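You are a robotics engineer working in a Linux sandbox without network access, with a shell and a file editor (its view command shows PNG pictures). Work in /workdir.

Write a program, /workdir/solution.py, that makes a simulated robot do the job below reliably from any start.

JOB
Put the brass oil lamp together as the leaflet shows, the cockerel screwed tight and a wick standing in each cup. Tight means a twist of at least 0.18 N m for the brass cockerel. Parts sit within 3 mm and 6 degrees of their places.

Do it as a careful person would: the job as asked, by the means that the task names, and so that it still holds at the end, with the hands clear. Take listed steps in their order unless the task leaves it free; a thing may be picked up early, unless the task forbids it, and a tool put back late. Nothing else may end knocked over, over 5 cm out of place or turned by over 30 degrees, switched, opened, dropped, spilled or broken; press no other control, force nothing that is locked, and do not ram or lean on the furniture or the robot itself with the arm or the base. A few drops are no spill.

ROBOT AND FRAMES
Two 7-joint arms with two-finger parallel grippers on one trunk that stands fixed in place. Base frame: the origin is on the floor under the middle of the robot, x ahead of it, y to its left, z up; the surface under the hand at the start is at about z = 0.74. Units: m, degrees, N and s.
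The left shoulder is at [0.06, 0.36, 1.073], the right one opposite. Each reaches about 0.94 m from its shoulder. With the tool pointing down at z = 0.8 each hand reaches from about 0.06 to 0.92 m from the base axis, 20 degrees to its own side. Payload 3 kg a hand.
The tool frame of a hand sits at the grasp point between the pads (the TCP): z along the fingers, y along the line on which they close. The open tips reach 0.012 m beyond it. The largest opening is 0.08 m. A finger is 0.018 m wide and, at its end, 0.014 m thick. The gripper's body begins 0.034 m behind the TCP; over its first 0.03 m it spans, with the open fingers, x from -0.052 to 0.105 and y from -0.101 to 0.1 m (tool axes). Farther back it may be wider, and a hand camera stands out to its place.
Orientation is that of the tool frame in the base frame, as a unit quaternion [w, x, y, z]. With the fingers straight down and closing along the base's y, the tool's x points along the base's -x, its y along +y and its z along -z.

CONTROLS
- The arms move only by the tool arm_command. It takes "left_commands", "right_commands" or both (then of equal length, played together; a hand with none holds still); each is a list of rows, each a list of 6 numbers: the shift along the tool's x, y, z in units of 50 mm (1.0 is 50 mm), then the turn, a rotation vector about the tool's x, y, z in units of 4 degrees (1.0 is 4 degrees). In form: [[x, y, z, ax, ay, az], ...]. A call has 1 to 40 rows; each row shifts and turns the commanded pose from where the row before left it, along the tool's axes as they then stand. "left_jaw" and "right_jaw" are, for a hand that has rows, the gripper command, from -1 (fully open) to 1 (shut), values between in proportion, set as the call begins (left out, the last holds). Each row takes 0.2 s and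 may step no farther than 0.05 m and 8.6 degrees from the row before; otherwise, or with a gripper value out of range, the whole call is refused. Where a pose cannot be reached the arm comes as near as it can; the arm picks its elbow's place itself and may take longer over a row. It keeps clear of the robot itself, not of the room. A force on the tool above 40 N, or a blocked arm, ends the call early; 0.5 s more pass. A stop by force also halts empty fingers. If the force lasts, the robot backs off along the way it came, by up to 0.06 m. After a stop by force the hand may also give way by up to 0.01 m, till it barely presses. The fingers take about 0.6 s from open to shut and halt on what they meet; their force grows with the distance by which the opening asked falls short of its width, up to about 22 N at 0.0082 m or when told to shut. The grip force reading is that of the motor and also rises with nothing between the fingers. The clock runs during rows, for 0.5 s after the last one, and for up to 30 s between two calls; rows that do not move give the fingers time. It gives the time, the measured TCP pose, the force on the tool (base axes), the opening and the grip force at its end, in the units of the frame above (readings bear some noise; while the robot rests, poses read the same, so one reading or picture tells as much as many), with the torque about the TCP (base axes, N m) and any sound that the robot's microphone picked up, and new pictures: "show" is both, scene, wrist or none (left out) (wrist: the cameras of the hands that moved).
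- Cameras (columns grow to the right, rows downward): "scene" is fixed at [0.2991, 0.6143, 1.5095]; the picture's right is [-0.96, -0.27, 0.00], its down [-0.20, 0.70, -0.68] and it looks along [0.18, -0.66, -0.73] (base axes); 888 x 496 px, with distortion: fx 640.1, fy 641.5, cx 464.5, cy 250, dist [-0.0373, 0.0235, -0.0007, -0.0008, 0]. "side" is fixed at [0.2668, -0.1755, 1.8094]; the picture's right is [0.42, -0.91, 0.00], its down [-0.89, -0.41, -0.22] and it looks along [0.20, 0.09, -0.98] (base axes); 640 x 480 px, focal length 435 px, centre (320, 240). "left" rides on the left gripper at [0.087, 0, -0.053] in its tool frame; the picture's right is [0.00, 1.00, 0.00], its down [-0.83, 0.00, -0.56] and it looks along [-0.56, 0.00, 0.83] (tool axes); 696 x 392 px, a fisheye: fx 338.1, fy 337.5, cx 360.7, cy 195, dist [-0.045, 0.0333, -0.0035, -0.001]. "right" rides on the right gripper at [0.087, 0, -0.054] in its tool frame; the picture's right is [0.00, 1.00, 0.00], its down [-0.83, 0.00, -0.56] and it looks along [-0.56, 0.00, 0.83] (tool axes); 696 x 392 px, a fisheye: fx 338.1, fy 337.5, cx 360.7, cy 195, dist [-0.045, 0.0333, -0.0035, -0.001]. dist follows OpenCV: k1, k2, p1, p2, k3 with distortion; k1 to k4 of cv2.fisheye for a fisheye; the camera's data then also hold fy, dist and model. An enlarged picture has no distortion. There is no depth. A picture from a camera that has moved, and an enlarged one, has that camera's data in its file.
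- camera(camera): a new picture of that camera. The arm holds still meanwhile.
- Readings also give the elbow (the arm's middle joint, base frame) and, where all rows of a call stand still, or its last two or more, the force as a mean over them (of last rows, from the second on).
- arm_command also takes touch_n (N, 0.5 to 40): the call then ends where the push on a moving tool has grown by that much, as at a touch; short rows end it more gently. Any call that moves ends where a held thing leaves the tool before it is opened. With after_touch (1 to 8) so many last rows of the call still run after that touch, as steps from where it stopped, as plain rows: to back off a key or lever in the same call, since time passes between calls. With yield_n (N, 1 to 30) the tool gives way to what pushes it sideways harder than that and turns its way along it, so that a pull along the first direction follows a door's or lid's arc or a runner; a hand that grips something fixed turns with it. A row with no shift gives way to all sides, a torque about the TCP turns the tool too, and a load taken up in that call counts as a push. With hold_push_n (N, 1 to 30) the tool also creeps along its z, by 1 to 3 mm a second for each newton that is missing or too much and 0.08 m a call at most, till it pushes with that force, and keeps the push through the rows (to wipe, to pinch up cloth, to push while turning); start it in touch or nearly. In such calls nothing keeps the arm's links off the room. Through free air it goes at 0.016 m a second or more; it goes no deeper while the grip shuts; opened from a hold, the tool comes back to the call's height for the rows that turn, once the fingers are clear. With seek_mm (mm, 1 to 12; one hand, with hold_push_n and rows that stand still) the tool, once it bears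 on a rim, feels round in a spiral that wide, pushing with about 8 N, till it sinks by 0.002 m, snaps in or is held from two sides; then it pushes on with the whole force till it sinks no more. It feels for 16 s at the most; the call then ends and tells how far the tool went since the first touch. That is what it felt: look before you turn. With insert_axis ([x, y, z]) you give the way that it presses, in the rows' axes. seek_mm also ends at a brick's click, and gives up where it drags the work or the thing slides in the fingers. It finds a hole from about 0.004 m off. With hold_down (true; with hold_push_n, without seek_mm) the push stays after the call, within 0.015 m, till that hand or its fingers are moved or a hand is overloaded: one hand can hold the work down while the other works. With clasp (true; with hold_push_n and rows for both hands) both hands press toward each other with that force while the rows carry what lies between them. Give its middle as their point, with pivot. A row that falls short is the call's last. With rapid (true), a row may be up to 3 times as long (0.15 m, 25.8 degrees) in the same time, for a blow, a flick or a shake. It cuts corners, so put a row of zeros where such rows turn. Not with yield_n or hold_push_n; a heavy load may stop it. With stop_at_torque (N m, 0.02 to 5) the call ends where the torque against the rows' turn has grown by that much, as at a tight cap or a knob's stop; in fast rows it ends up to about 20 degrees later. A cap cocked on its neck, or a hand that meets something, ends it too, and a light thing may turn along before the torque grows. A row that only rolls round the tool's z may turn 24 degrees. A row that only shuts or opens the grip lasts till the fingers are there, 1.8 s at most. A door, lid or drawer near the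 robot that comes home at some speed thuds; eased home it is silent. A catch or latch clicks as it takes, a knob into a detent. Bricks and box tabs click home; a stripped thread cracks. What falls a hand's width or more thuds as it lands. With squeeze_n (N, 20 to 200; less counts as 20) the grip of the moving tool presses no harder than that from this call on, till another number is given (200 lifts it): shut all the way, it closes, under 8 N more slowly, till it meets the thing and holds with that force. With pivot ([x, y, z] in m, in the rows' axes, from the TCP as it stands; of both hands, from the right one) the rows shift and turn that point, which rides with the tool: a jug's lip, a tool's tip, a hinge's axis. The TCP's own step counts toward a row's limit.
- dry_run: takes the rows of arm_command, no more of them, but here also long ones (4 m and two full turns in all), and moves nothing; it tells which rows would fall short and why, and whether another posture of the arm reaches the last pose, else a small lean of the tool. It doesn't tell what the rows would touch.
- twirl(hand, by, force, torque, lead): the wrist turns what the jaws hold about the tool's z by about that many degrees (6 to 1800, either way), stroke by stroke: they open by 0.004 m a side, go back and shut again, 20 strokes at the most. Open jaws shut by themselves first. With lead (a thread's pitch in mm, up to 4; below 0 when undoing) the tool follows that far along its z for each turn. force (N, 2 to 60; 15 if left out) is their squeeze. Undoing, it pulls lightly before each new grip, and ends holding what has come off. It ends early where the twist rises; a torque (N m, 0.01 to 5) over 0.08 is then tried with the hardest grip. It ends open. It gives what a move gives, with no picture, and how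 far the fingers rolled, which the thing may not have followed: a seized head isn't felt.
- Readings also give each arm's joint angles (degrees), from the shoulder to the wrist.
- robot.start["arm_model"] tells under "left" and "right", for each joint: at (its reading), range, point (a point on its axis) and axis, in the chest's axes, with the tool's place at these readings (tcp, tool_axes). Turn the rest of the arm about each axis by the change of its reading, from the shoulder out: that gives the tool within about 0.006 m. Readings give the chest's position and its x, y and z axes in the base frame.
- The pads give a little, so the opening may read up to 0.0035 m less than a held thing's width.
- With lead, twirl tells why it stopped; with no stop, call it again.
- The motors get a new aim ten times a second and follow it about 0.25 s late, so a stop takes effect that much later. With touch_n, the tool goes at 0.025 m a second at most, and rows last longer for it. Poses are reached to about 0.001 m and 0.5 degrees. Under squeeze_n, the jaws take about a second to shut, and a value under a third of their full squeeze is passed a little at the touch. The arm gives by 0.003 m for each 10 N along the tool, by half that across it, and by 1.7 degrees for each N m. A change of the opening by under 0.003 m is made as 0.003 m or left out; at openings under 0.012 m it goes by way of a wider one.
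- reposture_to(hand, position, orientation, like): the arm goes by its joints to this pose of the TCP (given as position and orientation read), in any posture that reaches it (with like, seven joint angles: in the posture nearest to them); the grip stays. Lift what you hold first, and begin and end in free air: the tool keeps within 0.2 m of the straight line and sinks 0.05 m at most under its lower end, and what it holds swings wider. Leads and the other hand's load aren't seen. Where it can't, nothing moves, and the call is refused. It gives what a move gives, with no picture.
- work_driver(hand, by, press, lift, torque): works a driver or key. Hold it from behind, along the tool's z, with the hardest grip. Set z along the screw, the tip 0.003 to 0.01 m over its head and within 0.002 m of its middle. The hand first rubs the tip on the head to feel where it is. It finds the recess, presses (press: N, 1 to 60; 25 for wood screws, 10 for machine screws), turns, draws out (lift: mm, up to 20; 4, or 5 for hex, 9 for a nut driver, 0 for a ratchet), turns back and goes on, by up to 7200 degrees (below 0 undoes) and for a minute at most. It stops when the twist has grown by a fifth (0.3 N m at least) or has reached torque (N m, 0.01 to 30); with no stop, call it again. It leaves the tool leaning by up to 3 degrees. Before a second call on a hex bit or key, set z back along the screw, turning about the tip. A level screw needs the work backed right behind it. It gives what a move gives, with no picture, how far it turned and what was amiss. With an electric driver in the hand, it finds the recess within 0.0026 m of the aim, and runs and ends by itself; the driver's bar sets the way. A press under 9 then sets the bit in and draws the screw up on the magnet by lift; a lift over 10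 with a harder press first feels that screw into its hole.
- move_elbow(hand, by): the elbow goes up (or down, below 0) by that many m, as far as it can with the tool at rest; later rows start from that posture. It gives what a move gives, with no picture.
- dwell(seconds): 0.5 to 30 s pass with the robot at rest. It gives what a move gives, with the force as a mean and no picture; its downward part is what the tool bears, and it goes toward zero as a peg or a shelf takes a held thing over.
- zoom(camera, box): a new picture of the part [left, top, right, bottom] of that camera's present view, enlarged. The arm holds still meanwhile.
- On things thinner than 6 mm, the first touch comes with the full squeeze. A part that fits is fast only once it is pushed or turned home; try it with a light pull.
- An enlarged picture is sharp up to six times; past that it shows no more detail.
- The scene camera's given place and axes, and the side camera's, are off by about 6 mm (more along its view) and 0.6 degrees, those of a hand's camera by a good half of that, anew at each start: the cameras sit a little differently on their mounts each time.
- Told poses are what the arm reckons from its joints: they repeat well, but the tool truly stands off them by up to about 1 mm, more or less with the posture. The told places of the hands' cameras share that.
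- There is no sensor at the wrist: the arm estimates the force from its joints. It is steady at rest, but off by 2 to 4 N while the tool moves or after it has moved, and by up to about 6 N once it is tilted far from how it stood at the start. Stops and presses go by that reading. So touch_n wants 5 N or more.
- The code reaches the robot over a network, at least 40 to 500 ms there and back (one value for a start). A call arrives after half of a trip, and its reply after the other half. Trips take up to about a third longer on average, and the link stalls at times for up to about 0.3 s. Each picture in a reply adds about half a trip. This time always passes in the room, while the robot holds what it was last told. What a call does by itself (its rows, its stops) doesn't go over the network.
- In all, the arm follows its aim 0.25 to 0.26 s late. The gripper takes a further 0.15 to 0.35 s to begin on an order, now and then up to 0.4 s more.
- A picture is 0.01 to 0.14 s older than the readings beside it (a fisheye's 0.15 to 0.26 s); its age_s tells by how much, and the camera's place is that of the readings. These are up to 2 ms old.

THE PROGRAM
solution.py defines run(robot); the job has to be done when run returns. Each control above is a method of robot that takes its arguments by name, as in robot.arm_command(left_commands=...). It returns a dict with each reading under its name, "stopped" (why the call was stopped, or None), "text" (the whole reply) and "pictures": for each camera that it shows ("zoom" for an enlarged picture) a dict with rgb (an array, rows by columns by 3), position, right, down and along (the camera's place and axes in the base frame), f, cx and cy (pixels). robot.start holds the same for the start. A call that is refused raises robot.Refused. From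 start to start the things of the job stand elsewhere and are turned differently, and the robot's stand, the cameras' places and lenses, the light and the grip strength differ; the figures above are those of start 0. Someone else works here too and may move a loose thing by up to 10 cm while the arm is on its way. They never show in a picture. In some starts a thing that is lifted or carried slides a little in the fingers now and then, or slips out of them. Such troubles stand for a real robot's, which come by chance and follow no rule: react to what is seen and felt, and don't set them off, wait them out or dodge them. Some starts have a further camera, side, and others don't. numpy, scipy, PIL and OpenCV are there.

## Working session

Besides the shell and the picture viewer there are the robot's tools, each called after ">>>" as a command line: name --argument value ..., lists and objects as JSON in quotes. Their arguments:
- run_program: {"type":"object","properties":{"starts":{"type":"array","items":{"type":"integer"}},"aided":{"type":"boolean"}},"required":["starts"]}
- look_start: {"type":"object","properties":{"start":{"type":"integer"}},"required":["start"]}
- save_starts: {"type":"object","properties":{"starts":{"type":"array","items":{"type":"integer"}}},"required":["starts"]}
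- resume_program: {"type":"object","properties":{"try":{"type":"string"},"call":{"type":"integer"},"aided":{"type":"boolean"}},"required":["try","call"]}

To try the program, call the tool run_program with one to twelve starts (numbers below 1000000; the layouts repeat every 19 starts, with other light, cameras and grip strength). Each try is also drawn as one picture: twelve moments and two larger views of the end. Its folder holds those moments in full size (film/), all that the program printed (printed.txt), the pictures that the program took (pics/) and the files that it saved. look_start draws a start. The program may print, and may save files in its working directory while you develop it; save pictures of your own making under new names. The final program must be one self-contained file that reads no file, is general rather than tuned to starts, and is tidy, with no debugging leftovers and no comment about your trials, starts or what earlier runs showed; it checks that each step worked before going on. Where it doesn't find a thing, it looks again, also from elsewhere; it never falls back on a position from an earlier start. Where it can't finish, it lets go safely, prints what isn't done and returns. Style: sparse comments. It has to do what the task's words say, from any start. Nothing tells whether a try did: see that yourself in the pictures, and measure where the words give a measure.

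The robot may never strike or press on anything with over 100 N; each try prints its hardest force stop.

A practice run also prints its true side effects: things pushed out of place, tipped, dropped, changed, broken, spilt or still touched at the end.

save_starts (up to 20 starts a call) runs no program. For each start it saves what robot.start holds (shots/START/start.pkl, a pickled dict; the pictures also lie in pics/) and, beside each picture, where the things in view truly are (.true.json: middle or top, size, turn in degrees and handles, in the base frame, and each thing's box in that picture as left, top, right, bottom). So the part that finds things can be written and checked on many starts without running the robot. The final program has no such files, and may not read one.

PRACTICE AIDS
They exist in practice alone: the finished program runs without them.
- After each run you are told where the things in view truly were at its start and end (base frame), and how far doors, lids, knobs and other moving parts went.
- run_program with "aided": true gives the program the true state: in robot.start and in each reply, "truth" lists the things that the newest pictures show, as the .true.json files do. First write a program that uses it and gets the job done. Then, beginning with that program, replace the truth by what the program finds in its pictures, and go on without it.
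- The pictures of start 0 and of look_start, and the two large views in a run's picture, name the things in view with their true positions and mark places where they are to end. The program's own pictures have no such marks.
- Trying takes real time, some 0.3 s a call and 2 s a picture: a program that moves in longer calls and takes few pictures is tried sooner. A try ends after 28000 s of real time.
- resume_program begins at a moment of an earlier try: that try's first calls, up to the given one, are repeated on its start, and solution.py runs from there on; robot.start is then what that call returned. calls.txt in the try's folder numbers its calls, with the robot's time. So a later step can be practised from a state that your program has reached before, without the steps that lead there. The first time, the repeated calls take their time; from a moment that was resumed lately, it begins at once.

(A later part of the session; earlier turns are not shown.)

View /workdir/dev/m_scene0.jpg

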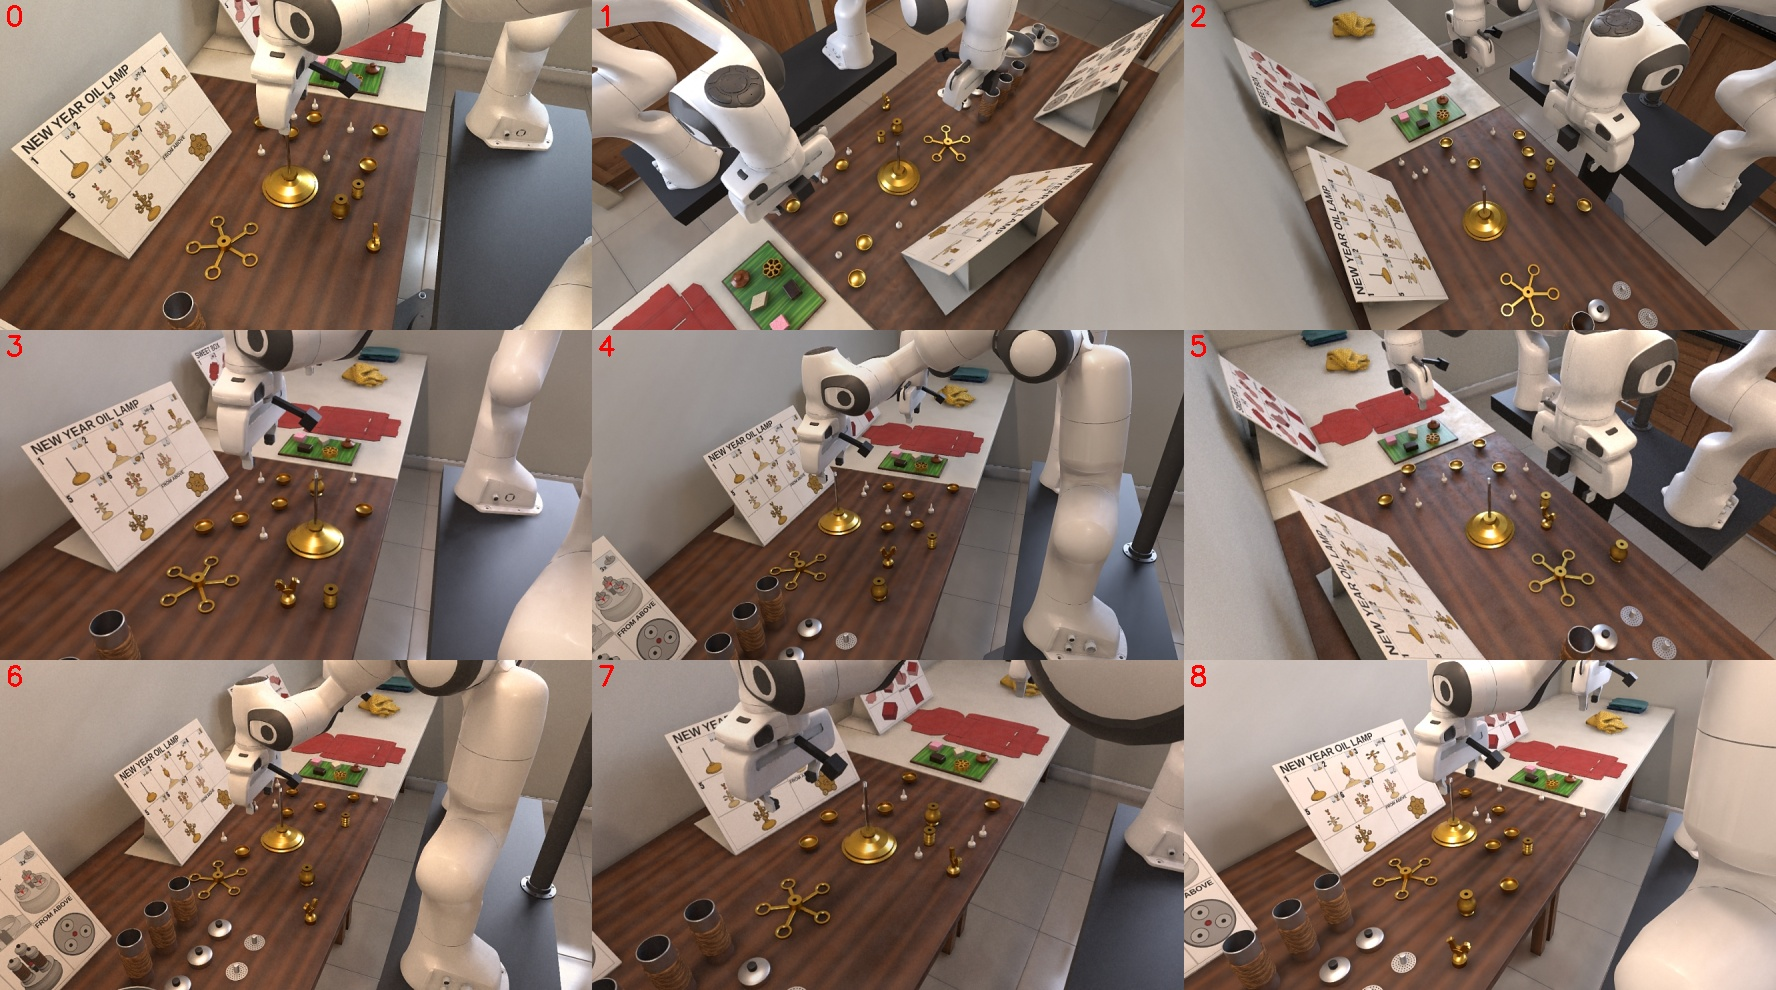

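View /workdir/dev/m_scene1.jpg

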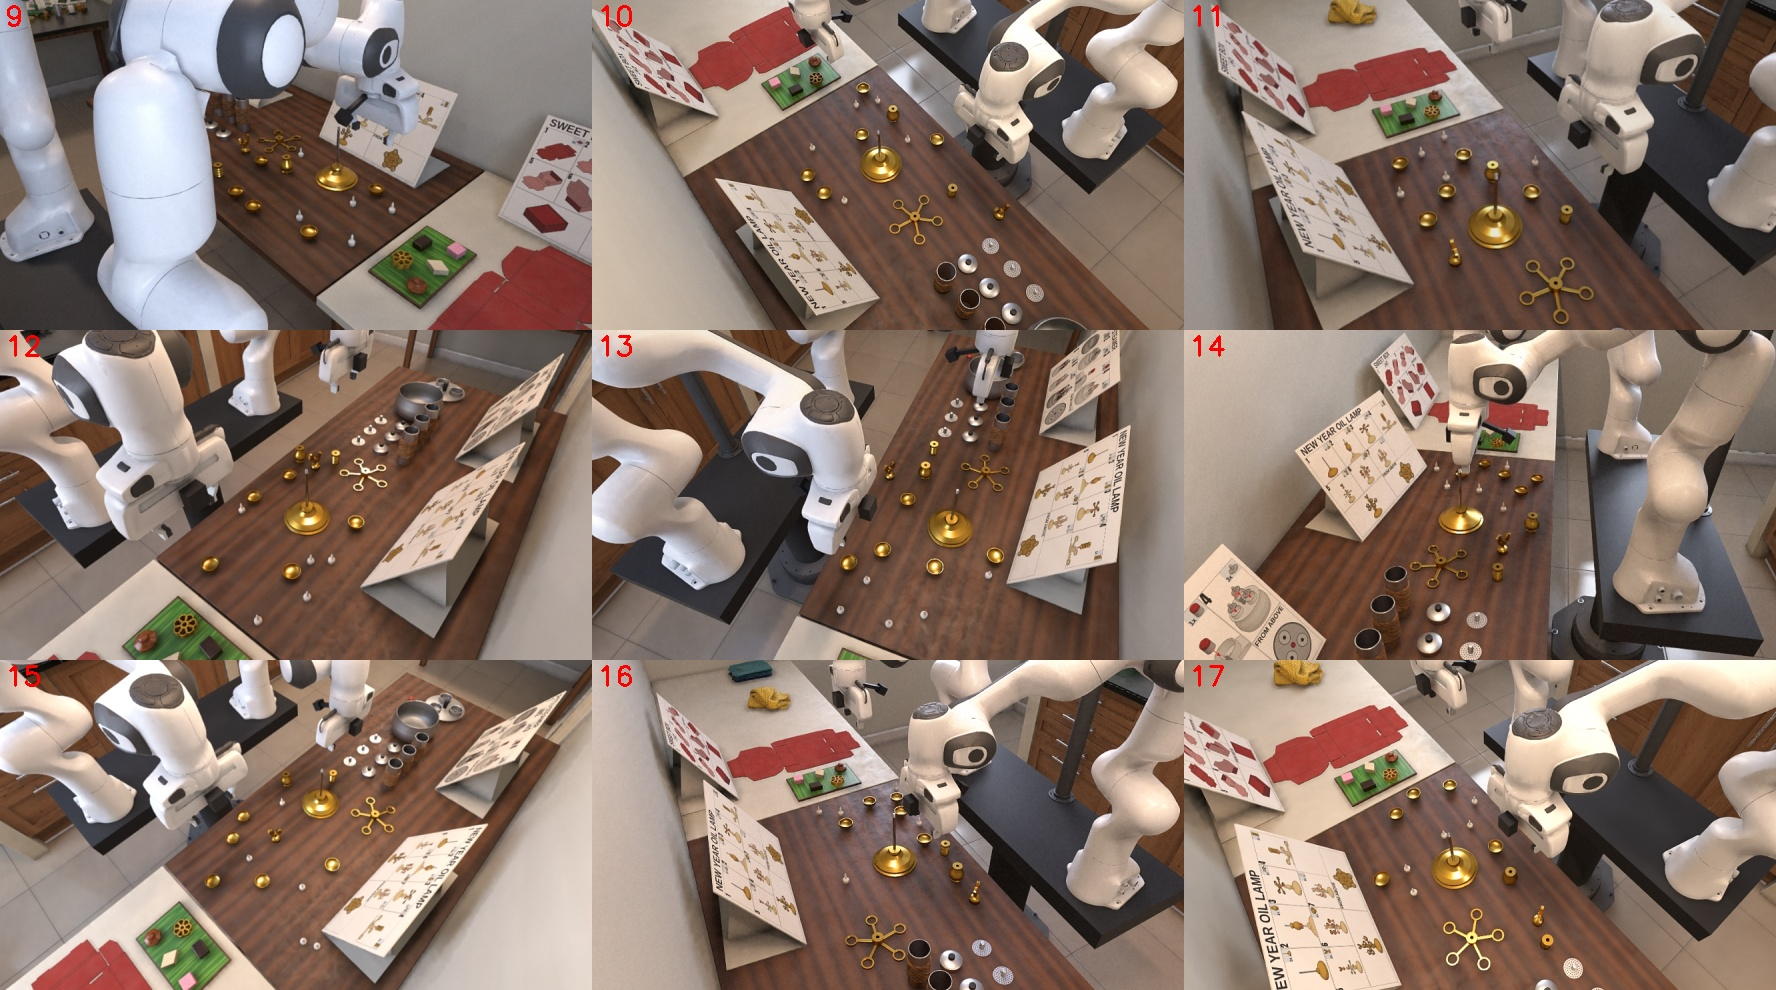

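```bash
cd /workdir; cat > dev/lay.py <<'E'
import pickle,json,glob,numpy as np,cv2
def truth(s):
    T={}
    for f in glob.glob(f'/workdir/shots/{s}/pics/*.true.json'):
        for t in json.load(open(f))['things']:
            T[(t['name'],tuple(t['centre']))]=t
    return [T[k] for k in sorted(T)]
if __name__=='__main__':
    ims=[]
    from collections import defaultdict
    A=defaultdict(list)
    for s in range(19):
        im=np.full((330,440,3),255,np.uint8)
        P=lambda x,y:(int(220-y*500),int(330-(x-0.25)*500))
        T=truth(s)
        for t in T:
            c={'oil cup':(0,160,220),'cotton wick':(120,120,120),'brass cockerel':(0,0,255),'bulbous stem':(255,0,0),'ribbed stem':(0,160,0),'lamp foot':(0,200,200),'five-armed crown':(200,0,200)}.get(t['name'],(0,0,0))
            cv2.circle(im,P(*t['centre'][:2]),int(t['size'][0]*250),c,2)
            A[t['name']].append(t['centre'])
        md=min((np.hypot(*(np.array(a['centre'])-b['centre'])[:2])-a['size'][0]/2-b['size'][0]/2,a['name'],b['name']) for a in T for b in T if a is not b)
        print(s,md,[ (t['centre'][:2]) for t in T if t['name']=='lamp foot'], max(t['tilt'] for t in T))
        for x in (0.3,0.5,0.7): cv2.line(im,P(x,-.44),P(x,.44),(220,220,220))
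        cv2.line(im,P(.2,0),P(.9,0),(220,220,220))
        cv2.putText(im,str(s),(5,25),0,0.9,(0,0,255),2);cv2.rectangle(im,(0,0),(439,329),(0,0,0))
        ims.append(im)
    ims.append(ims[0]*0)
    cv2.imwrite('/workdir/dev/lay.png',np.vstack([np.hstack(ims[i*4:i*4+4]) for i in range(5)]))
    for k,v in A.items(): print(k,np.min(v,0),np.max(v,0))
E
python3 dev/lay.py
cat > solution.py <<'E'
import numpy as np, cv2, pickle
from scipy.spatial.transform import Rotation as Rot
def rmat(q): return Rot.from_quat([q[1],q[2],q[3],q[0]]).as_matrix()
def down(yaw=0,tilt=0):
    return Rot.from_euler('z',yaw,degrees=True).as_matrix()@Rot.from_euler('y',tilt,degrees=True).as_matrix()@np.diag([-1.,1,-1])
def proj(c,P):
    d=np.asarray(P)-c['position']; x,y,z=d@c['right'],d@c['down'],d@c['along']
    if c.get('model')=='fisheye':
        r=np.hypot(x,y);th=np.arctan2(r,z);k=c['dist'];td=th*(1+k[0]*th**2+k[1]*th**4+k[2]*th**6+k[3]*th**8)
        return np.array([c['cx']+c['f']*td*x/r,c['cy']+c['fy']*td*y/r])
    return np.array([c['cx']+c['f']*x/z,c['cy']+c['f']*y/z])
def run(robot):
    st={'r':robot.start}
    def move(h,p,R,show='none'):
        r=st['r'];p0=np.array(r[h+'_position']);R0=rmat(r[h+'_orientation'])
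        rv=Rot.from_matrix(R0.T@R).as_rotvec()
        n=int(max(1,np.ceil(np.linalg.norm(p-p0)/0.04),np.ceil(np.degrees(np.linalg.norm(rv))/8)))
        rows=[]
        for i in range(n):
            Ri=R0@Rot.from_rotvec(rv*i/n).as_matrix()
            rows.append(list(Ri.T@(p-p0)/n/0.05)+list(np.degrees(rv)/n/4))
        rows.append([0]*6)
        st['r']=robot.arm_command(**{h+'_commands':rows},show=show)
        print(st['r']['text']);return st['r']
    out={}
    def zoom(name,cam,box):
        z=robot.zoom(camera=cam,box=[int(b) for b in box]);p=z['pictures']['zoom']
        print(name,{k:(v if k!='rgb' else v.shape) for k,v in p.items()}, list(z.keys()))
        cv2.imwrite(name+'.png',p['rgb'][...,::-1]);out[name]=p
    move('left',np.array([0.62,0.0,1.06]),down(0,-25),'wrist')
    c=st['r']['pictures']['left'];cv2.imwrite('leaf_full.png',c['rgb'][...,::-1])
    zoom('leaf_a','left',[170,20,550,260])
    zoom('leaf_s1','scene',[10,130,190,330])
    zoom('leaf_s2','scene',[130,40,330,240])
    zoom('leaf_s3','scene',[130,190,330,390])
    for name,P,sz,hh in [('foot',[0.524,-0.005,0.83],0.13,0.2),('bulb',[0.392,0.044,0.768],0.04,0.12),('rib',[0.366,-0.02,0.761],0.04,0.12),('cock',[0.305,0.11,0.774],0.045,0.12),('crown',[0.599,0.192,0.75],0.09,0.12),('cup',[0.358,-0.107,0.751],0.03,0.1),('wick',[0.463,-0.113,0.757],0.03,0.1)]:
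        P=np.array(P)
        if name=='foot': move('left',np.array([0.40,0.0,1.0]),down(0,-15),'wrist')
        else:
            move('left',np.array([P[0]-0.02,P[1],1.0]),down(0))
            if name in ('cock','crown'): move('left',P+[-0.02,0,hh],down(0),'wrist')
            else: move('left',P+[-0.04,0,0.17],down(0),'wrist')
        c=st['r']['pictures']['left'];u=proj(c,P);w=sz*338/np.linalg.norm(P-c['position'])
        zoom('z_'+name,'left',[max(0,u[0]-w),max(0,u[1]-w),min(696,u[0]+w),min(392,u[1]+w)])
        p=np.array(st['r']['left_position']);p[2]=1.0
        move('left',p,down(0))
    pickle.dump(out,open('zooms.pkl','wb'))
E
```

```text
0 (np.float64(0.027008620049092644), 'cotton wick', 'oil cup') [[0.524, -0.005]] 0
1 (np.float64(0.028506302187247347), 'cotton wick', 'oil cup') [[0.568, 0.043]] 0
2 (np.float64(0.02000000000000003), 'cotton wick', 'cotton wick') [[0.678, 0.056]] 0
3 (np.float64(0.032953107821277985), 'cotton wick', 'oil cup') [[0.438, -0.034]] 0
4 (np.float64(0.028872166581031866), 'cotton wick', 'cotton wick') [[0.709, 0.116]] 0
5 (np.float64(0.03351356446515731), 'cotton wick', 'oil cup') [[0.569, 0.098]] 0
6 (np.float64(0.02539936203984456), 'five-armed crown', 'oil cup') [[0.556, 0.042]] 0
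7 (np.float64(0.026070132293521155), 'cotton wick', 'oil cup') [[0.662, -0.006]] 0
8 (np.float64(0.028999999999999998), 'cotton wick', 'oil cup') [[0.682, -0.021]] 0
9 (np.float64(0.025111551590369117), 'five-armed crown', 'cotton wick') [[0.752, 0.021]] 0
10 (np.float64(0.03182069938036582), 'lamp foot', 'oil cup') [[0.637, 0.024]] 0
11 (np.float64(0.025648036153074157), 'cotton wick', 'oil cup') [[0.639, 0.124]] 0
12 (np.float64(0.0175317380372777), 'brass cockerel', 'bulbous stem') [[0.575, -0.02]] 0
13 (np.float64(0.026140178508646604), 'cotton wick', 'oil cup') [[0.628, -0.046]] 0
14 (np.float64(0.02903332407921455), 'cotton wick', 'oil cup') [[0.561, 0.174]] 0
15 (np.float64(0.02139543120718445), 'cotton wick', 'cotton wick') [[0.603, 0.151]] 0
16 (np.float64(0.0320713881248859), 'cotton wick', 'oil cup') [[0.506, 0.011]] 0
17 (np.float64(0.023926184846911273), 'brass cockerel', 'ribbed stem') [[0.58, -0.07]] 0
18 (np.float64(0.02361093136427092), 'oil cup', 'lamp foot') [[0.643, 0.06]] 0
biscuit [ 0.459 -0.439  0.756] [ 0.609 -0.289  0.756]
brass cockerel [ 0.305 -0.056  0.774] [0.764 0.378 0.774]
bulbous stem [ 0.351 -0.22   0.768] [0.665 0.38  0.768]
cotton wick [ 0.338 -0.372  0.757] [0.917 0.194 0.757]
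five-armed crown [0.516 0.131 0.751] [0.785 0.376 0.751]
lamp foot [ 0.438 -0.07   0.831] [0.752 0.174 0.831]
oil cup [ 0.348 -0.366  0.751] [0.839 0.239 0.751]
ribbed stem [ 0.356 -0.101  0.761] [0.565 0.391 0.761]
fudge [ 0.591 -0.439  0.758] [ 0.591 -0.289  0.758]
pittu tube [0.635 0.33  0.802] [0.735 0.43  0.802]
sieve disc [0.505 0.33  0.752] [0.505 0.33  0.752]
```

>>> run_program --starts '[0]' --aided true

```text
start 0: the program ran to its end; ended at 43 s after 32 calls; force stops 0; side effects: none; picture: runs/002_start0/film.png
truly, at the start (base frame, m): lamp foot middle [0.524, -0.005, 0.831], turned 175.0 degrees; bulbous stem middle [0.392, 0.044, 0.768], turned 140.0 degrees; five-armed crown middle [0.599, 0.192, 0.751], turned 74.0 degrees; ribbed stem middle [0.366, -0.02, 0.761], turned 21.0 degrees; oil cup middle [0.659, -0.188, 0.751], turned 59.0 degrees; cotton wick middle [0.626, -0.089, 0.757], turned -165.0 degrees; oil cup middle [0.349, -0.237, 0.751], turned 101.0 degrees; cotton wick middle [0.427, -0.231, 0.757], turned 33.0 degrees; oil cup middle [0.358, -0.107, 0.751], turned 69.0 degrees; cotton wick middle [0.544, -0.3, 0.757], turned 96.0 degrees; oil cup middle [0.574, -0.167, 0.751], turned 7.0 degrees; cotton wick middle [0.463, -0.113, 0.757], turned -157.0 degrees; oil cup middle [0.53, -0.242, 0.751], turned 3.0 degrees; cotton wick middle [0.588, -0.243, 0.757], turned 151.0 degrees; brass cockerel middle [0.305, 0.11, 0.774], turned -74.0 degrees; biscuit middle [0.459, -0.439, 0.756], turned -90.0 degrees
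truly, at the end (base frame, m): lamp foot middle [0.524, -0.005, 0.831], turned 175.0 degrees; bulbous stem middle [0.392, 0.044, 0.768], turned 140.0 degrees; five-armed crown middle [0.599, 0.192, 0.751], turned 74.0 degrees; ribbed stem middle [0.366, -0.02, 0.761], turned 21.0 degrees; oil cup middle [0.659, -0.188, 0.751], turned 59.0 degrees; cotton wick middle [0.626, -0.089, 0.757], turned -165.0 degrees; oil cup middle [0.349, -0.237, 0.751], turned 101.0 degrees; cotton wick middle [0.427, -0.231, 0.757], turned 33.0 degrees; oil cup middle [0.358, -0.107, 0.751], turned 69.0 degrees; cotton wick middle [0.544, -0.3, 0.757], turned 96.0 degrees; oil cup middle [0.574, -0.167, 0.751], turned 7.0 degrees; cotton wick middle [0.463, -0.113, 0.757], turned -157.0 degrees; oil cup middle [0.53, -0.242, 0.751], turned 3.0 degrees; cotton wick middle [0.588, -0.243, 0.757], turned 151.0 degrees; brass cockerel middle [0.305, 0.11, 0.774], turned -74.0 degrees; biscuit middle [0.459, -0.439, 0.756], turned -90.0 degrees
]
left_finger_gap: 0.08
left_grip_force: 0.0
left_joint angles: [44.9, 14.6, 6.3, 110.4, -1.4, 55.3, 51.6]
left_elbow: [0.1661, 0.241, 1.358]
right_position: [0.4539, -0.4162, 0.9937]
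right_orientation: [0.0, -0.001, 1.0, 0.0]
right_ft_force: [0.3, 0.7, 0.6]
right_moment: [-0.2, 0.23, -0.06]
right_finger_gap: 0.08
right_grip_force: 0.1
right_joint angles: [-10.3, -19.9, 2.2, 152.2, 1.0, 47.7, -9.0]
right_elbow: [0.0311, -0.352, 1.3981]
left joints allow a turn about the tool's z of: [270.0, -70.0]
chest position: [0.0002, -0.0001, 1.073]
chest axes: [[1.0, 0.0, 0.0], [0.0, 1.0, 0.0], [0.0, 0.0, 1.0]]
time: 40.5
left_position: [0.4232, -0.1135, 0.9272]
left_orientation: [0.001, 0.001, 1.0, 0.0]
left_ft_force: [1.3, 0.4, -1.1]
left_moment: [-0.07, 0.0, -0.08]
left_finger_gap: 0.08
left_grip_force: 0.0
left_joint angles: [46.1, 18.5, 6.7, 116.5, -3.1, 45.0, 54.5]
left_elbow: [0.177, 0.2249, 1.347]
right_position: [0.4538, -0.4162, 0.9937]
right_orientation: [0.0, -0.001, 1.0, 0.0]
right_ft_force: [0.5, 0.3, 0.6]
right_moment: [-0.28, 0.17, 0.0]
right_finger_gap: 0.08
right_grip_force: 0.0
right_joint angles: [-10.3, -19.9, 2.2, 152.2, 1.0, 47.7, -9.0]
right_elbow: [0.0311, -0.352, 1.3981]
left joints allow a turn about the tool's z of: [300.0, -70.0]
chest position: [0.0001, -0.0001, 1.073]
chest axes: [[1.0, 0.0, 0.0], [0.0, 1.0, 0.0], [0.0, 0.0, 1.0]]
z_wick {'position': array([ 0.3365, -0.1138,  0.9804]), 'right': array([0.0022, 1.    , 0.    ]), 'down': array([ 0.8254, -0.002 ,  0.5646]), 'along': array([ 0.5646, -0.0013, -0.8254]), 'f': 2596.4, 'cx': 341.5, 'cy': 572.3, 'age_s': 0.221, 'rgb': (696, 696, 3)} ['stopped', 'text', '7.68 times; it has an f, cx and cy of its own', 'truth', 'pictures']
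time: 42.5
left_position: [0.4226, -0.1135, 1.0001]
left_orientation: [0.002, -0.003, 1.0, -0.001]
left_ft_force: [1.6, -0.1, -2.6]
left_moment: [-0.07, 0.23, -0.15]
left_finger_gap: 0.08
left_grip_force: 0.1
left_joint angles: [45.6, 12.4, 7.3, 113.5, -2.0, 54.1, 54.3]
left_elbow: [0.156, 0.2469, 1.364]
right_position: [0.4538, -0.416, 0.9937]
right_orientation: [0.0, -0.001, 1.0, 0.0]
right_ft_force: [0.7, 0.8, 0.7]
right_moment: [-0.34, 0.23, -0.04]
right_finger_gap: 0.08
right_grip_force: 0.1
right_joint angles: [-10.3, -19.9, 2.2, 152.2, 1.0, 47.7, -9.0]
right_elbow: [0.0309, -0.3511, 1.3979]
left joints allow a turn about the tool's z of: [270.0, -70.0]
chest position: [0.0001, -0.0001, 1.073]
chest axes: [[1.0, 0.0, 0.0], [0.0, 1.0, 0.0], [0.0, 0.0, 1.0]]
```

View /workdir/dev/lay.png

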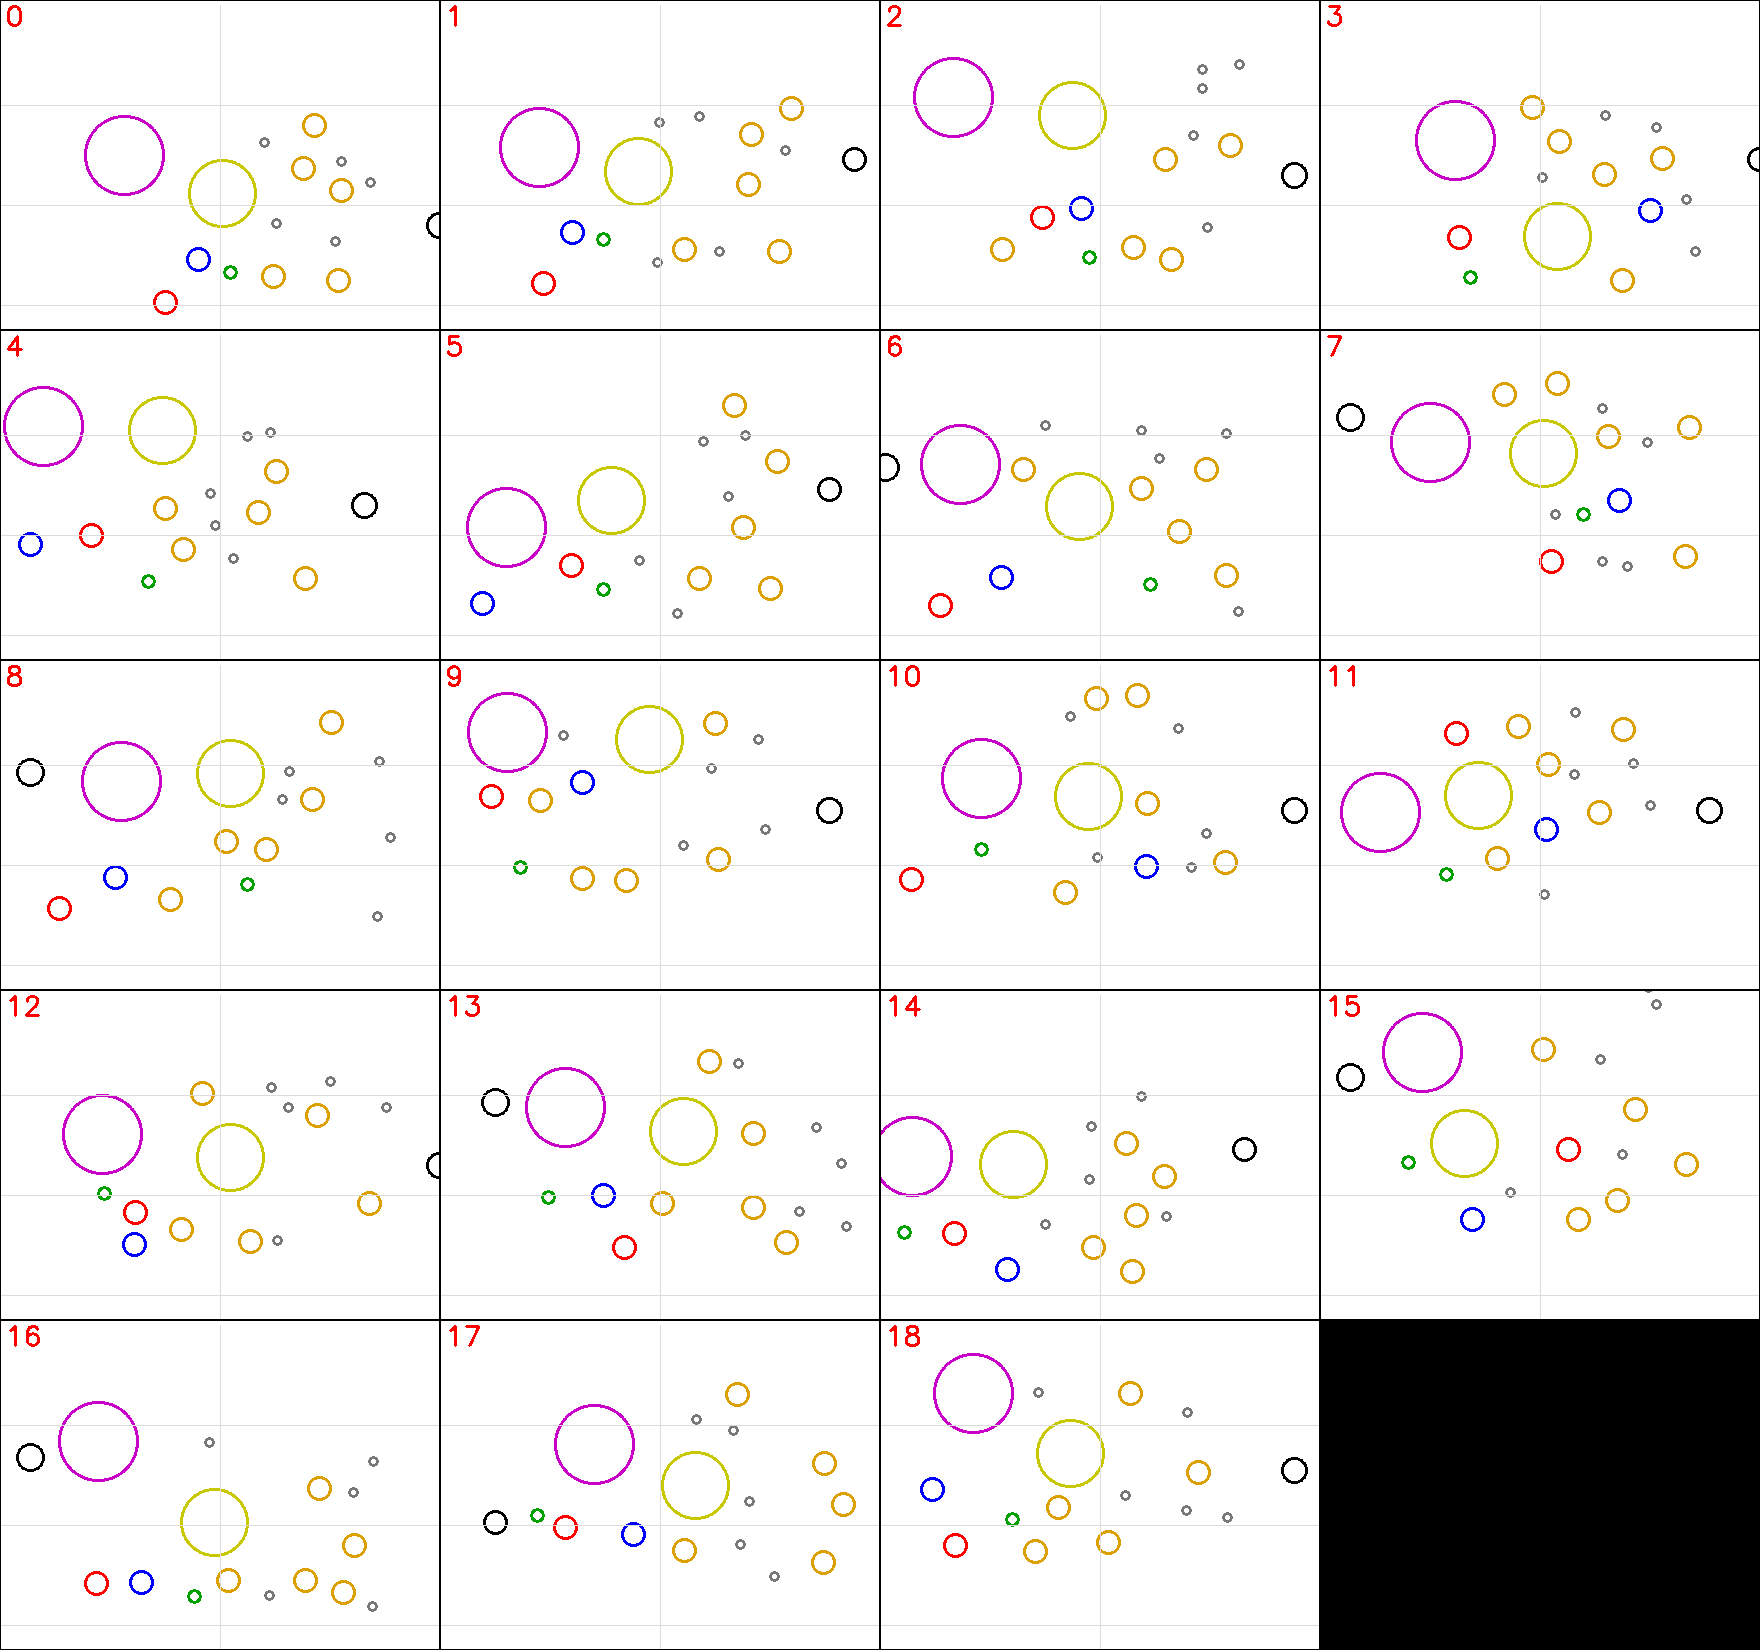

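```bash
cd /workdir; ls runs/002_start0 runs/002_start0/*/ | head -80; cat runs/002_start0/calls.txt | cut -c1-200 | head -8; cd runs/002_start0; f=$(dirname $(find . -name z_foot.png)); python3 - <<E
import cv2,numpy as np
d='$f/'
def fit(n,w,h):
    im=cv2.imread(d+n+'.png');s=min(w/im.shape[1],h/im.shape[0]);im=cv2.resize(im,None,fx=s,fy=s,interpolation=cv2.INTER_AREA)
    o=np.zeros((h,w,3),np.uint8);o[:im.shape[0],:im.shape[1]]=im[:h,:w];return o
cv2.imwrite('/workdir/dev/a.jpg',np.vstack([np.hstack([fit(n,800,800) for n in ['leaf_s1','leaf_s2']]),np.hstack([fit(n,800,800) for n in ['leaf_s3','leaf_a']])]))
cv2.imwrite('/workdir/dev/b.jpg',np.vstack([np.hstack([fit(n,480,480) for n in r]) for r in [['z_foot','z_bulb','z_rib','z_cock'],['z_crown','z_cup','z_wick','leaf_full']]]))
E
```

```text
runs/002_start0:
calls.txt
film
film.png
leaf_a.png
leaf_full.png
leaf_s1.png
leaf_s2.png
leaf_s3.png
pics
printed.txt
solution.py
z_bulb.png
z_cock.png
z_crown.png
z_cup.png
z_foot.png
z_rib.png
z_wick.png
zooms.pkl

runs/002_start0/film/:
00_0s.png
01_6s.png
02_6s.png
03_11s.png
04_18s.png
05_24s.png
06_24s.png
07_31s.png
08_36s.png
09_41s.png
10_41s.png
11_43s.png

runs/002_start0/pics/:
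000_left.json
000_left.png
000_right.json
000_right.png
000_scene.json
000_scene.png
000_side.json
000_side.png
001_left.json
001_left.png
002_zoom.json
002_zoom.png
003_zoom.json
003_zoom.png
004_zoom.json
004_zoom.png
005_zoom.json
005_zoom.png
006_left.json
006_left.png
008_zoom.json
008_zoom.png
011_left.json
011_left.png
012_zoom.json
012_zoom.png
016_left.json
016_left.png
017_zoom.json
017_zoom.png
021_left.json
021_left.png
022_zoom.json
022_zoom.png
026_left.json
026_left.png
027_zoom.json
027_zoom.png
031_left.json
031_left.png
032_zoom.json
032_zoom.png
036_left.json
036_left.png
1 1.9 s arm_command
2 2.4 s zoom
3 2.9 s zoom
4 3.3 s zoom
5 3.8 s zoom
6 6.2 s arm_command
7 6.6 s zoom
8 8.2 s arm_command
```

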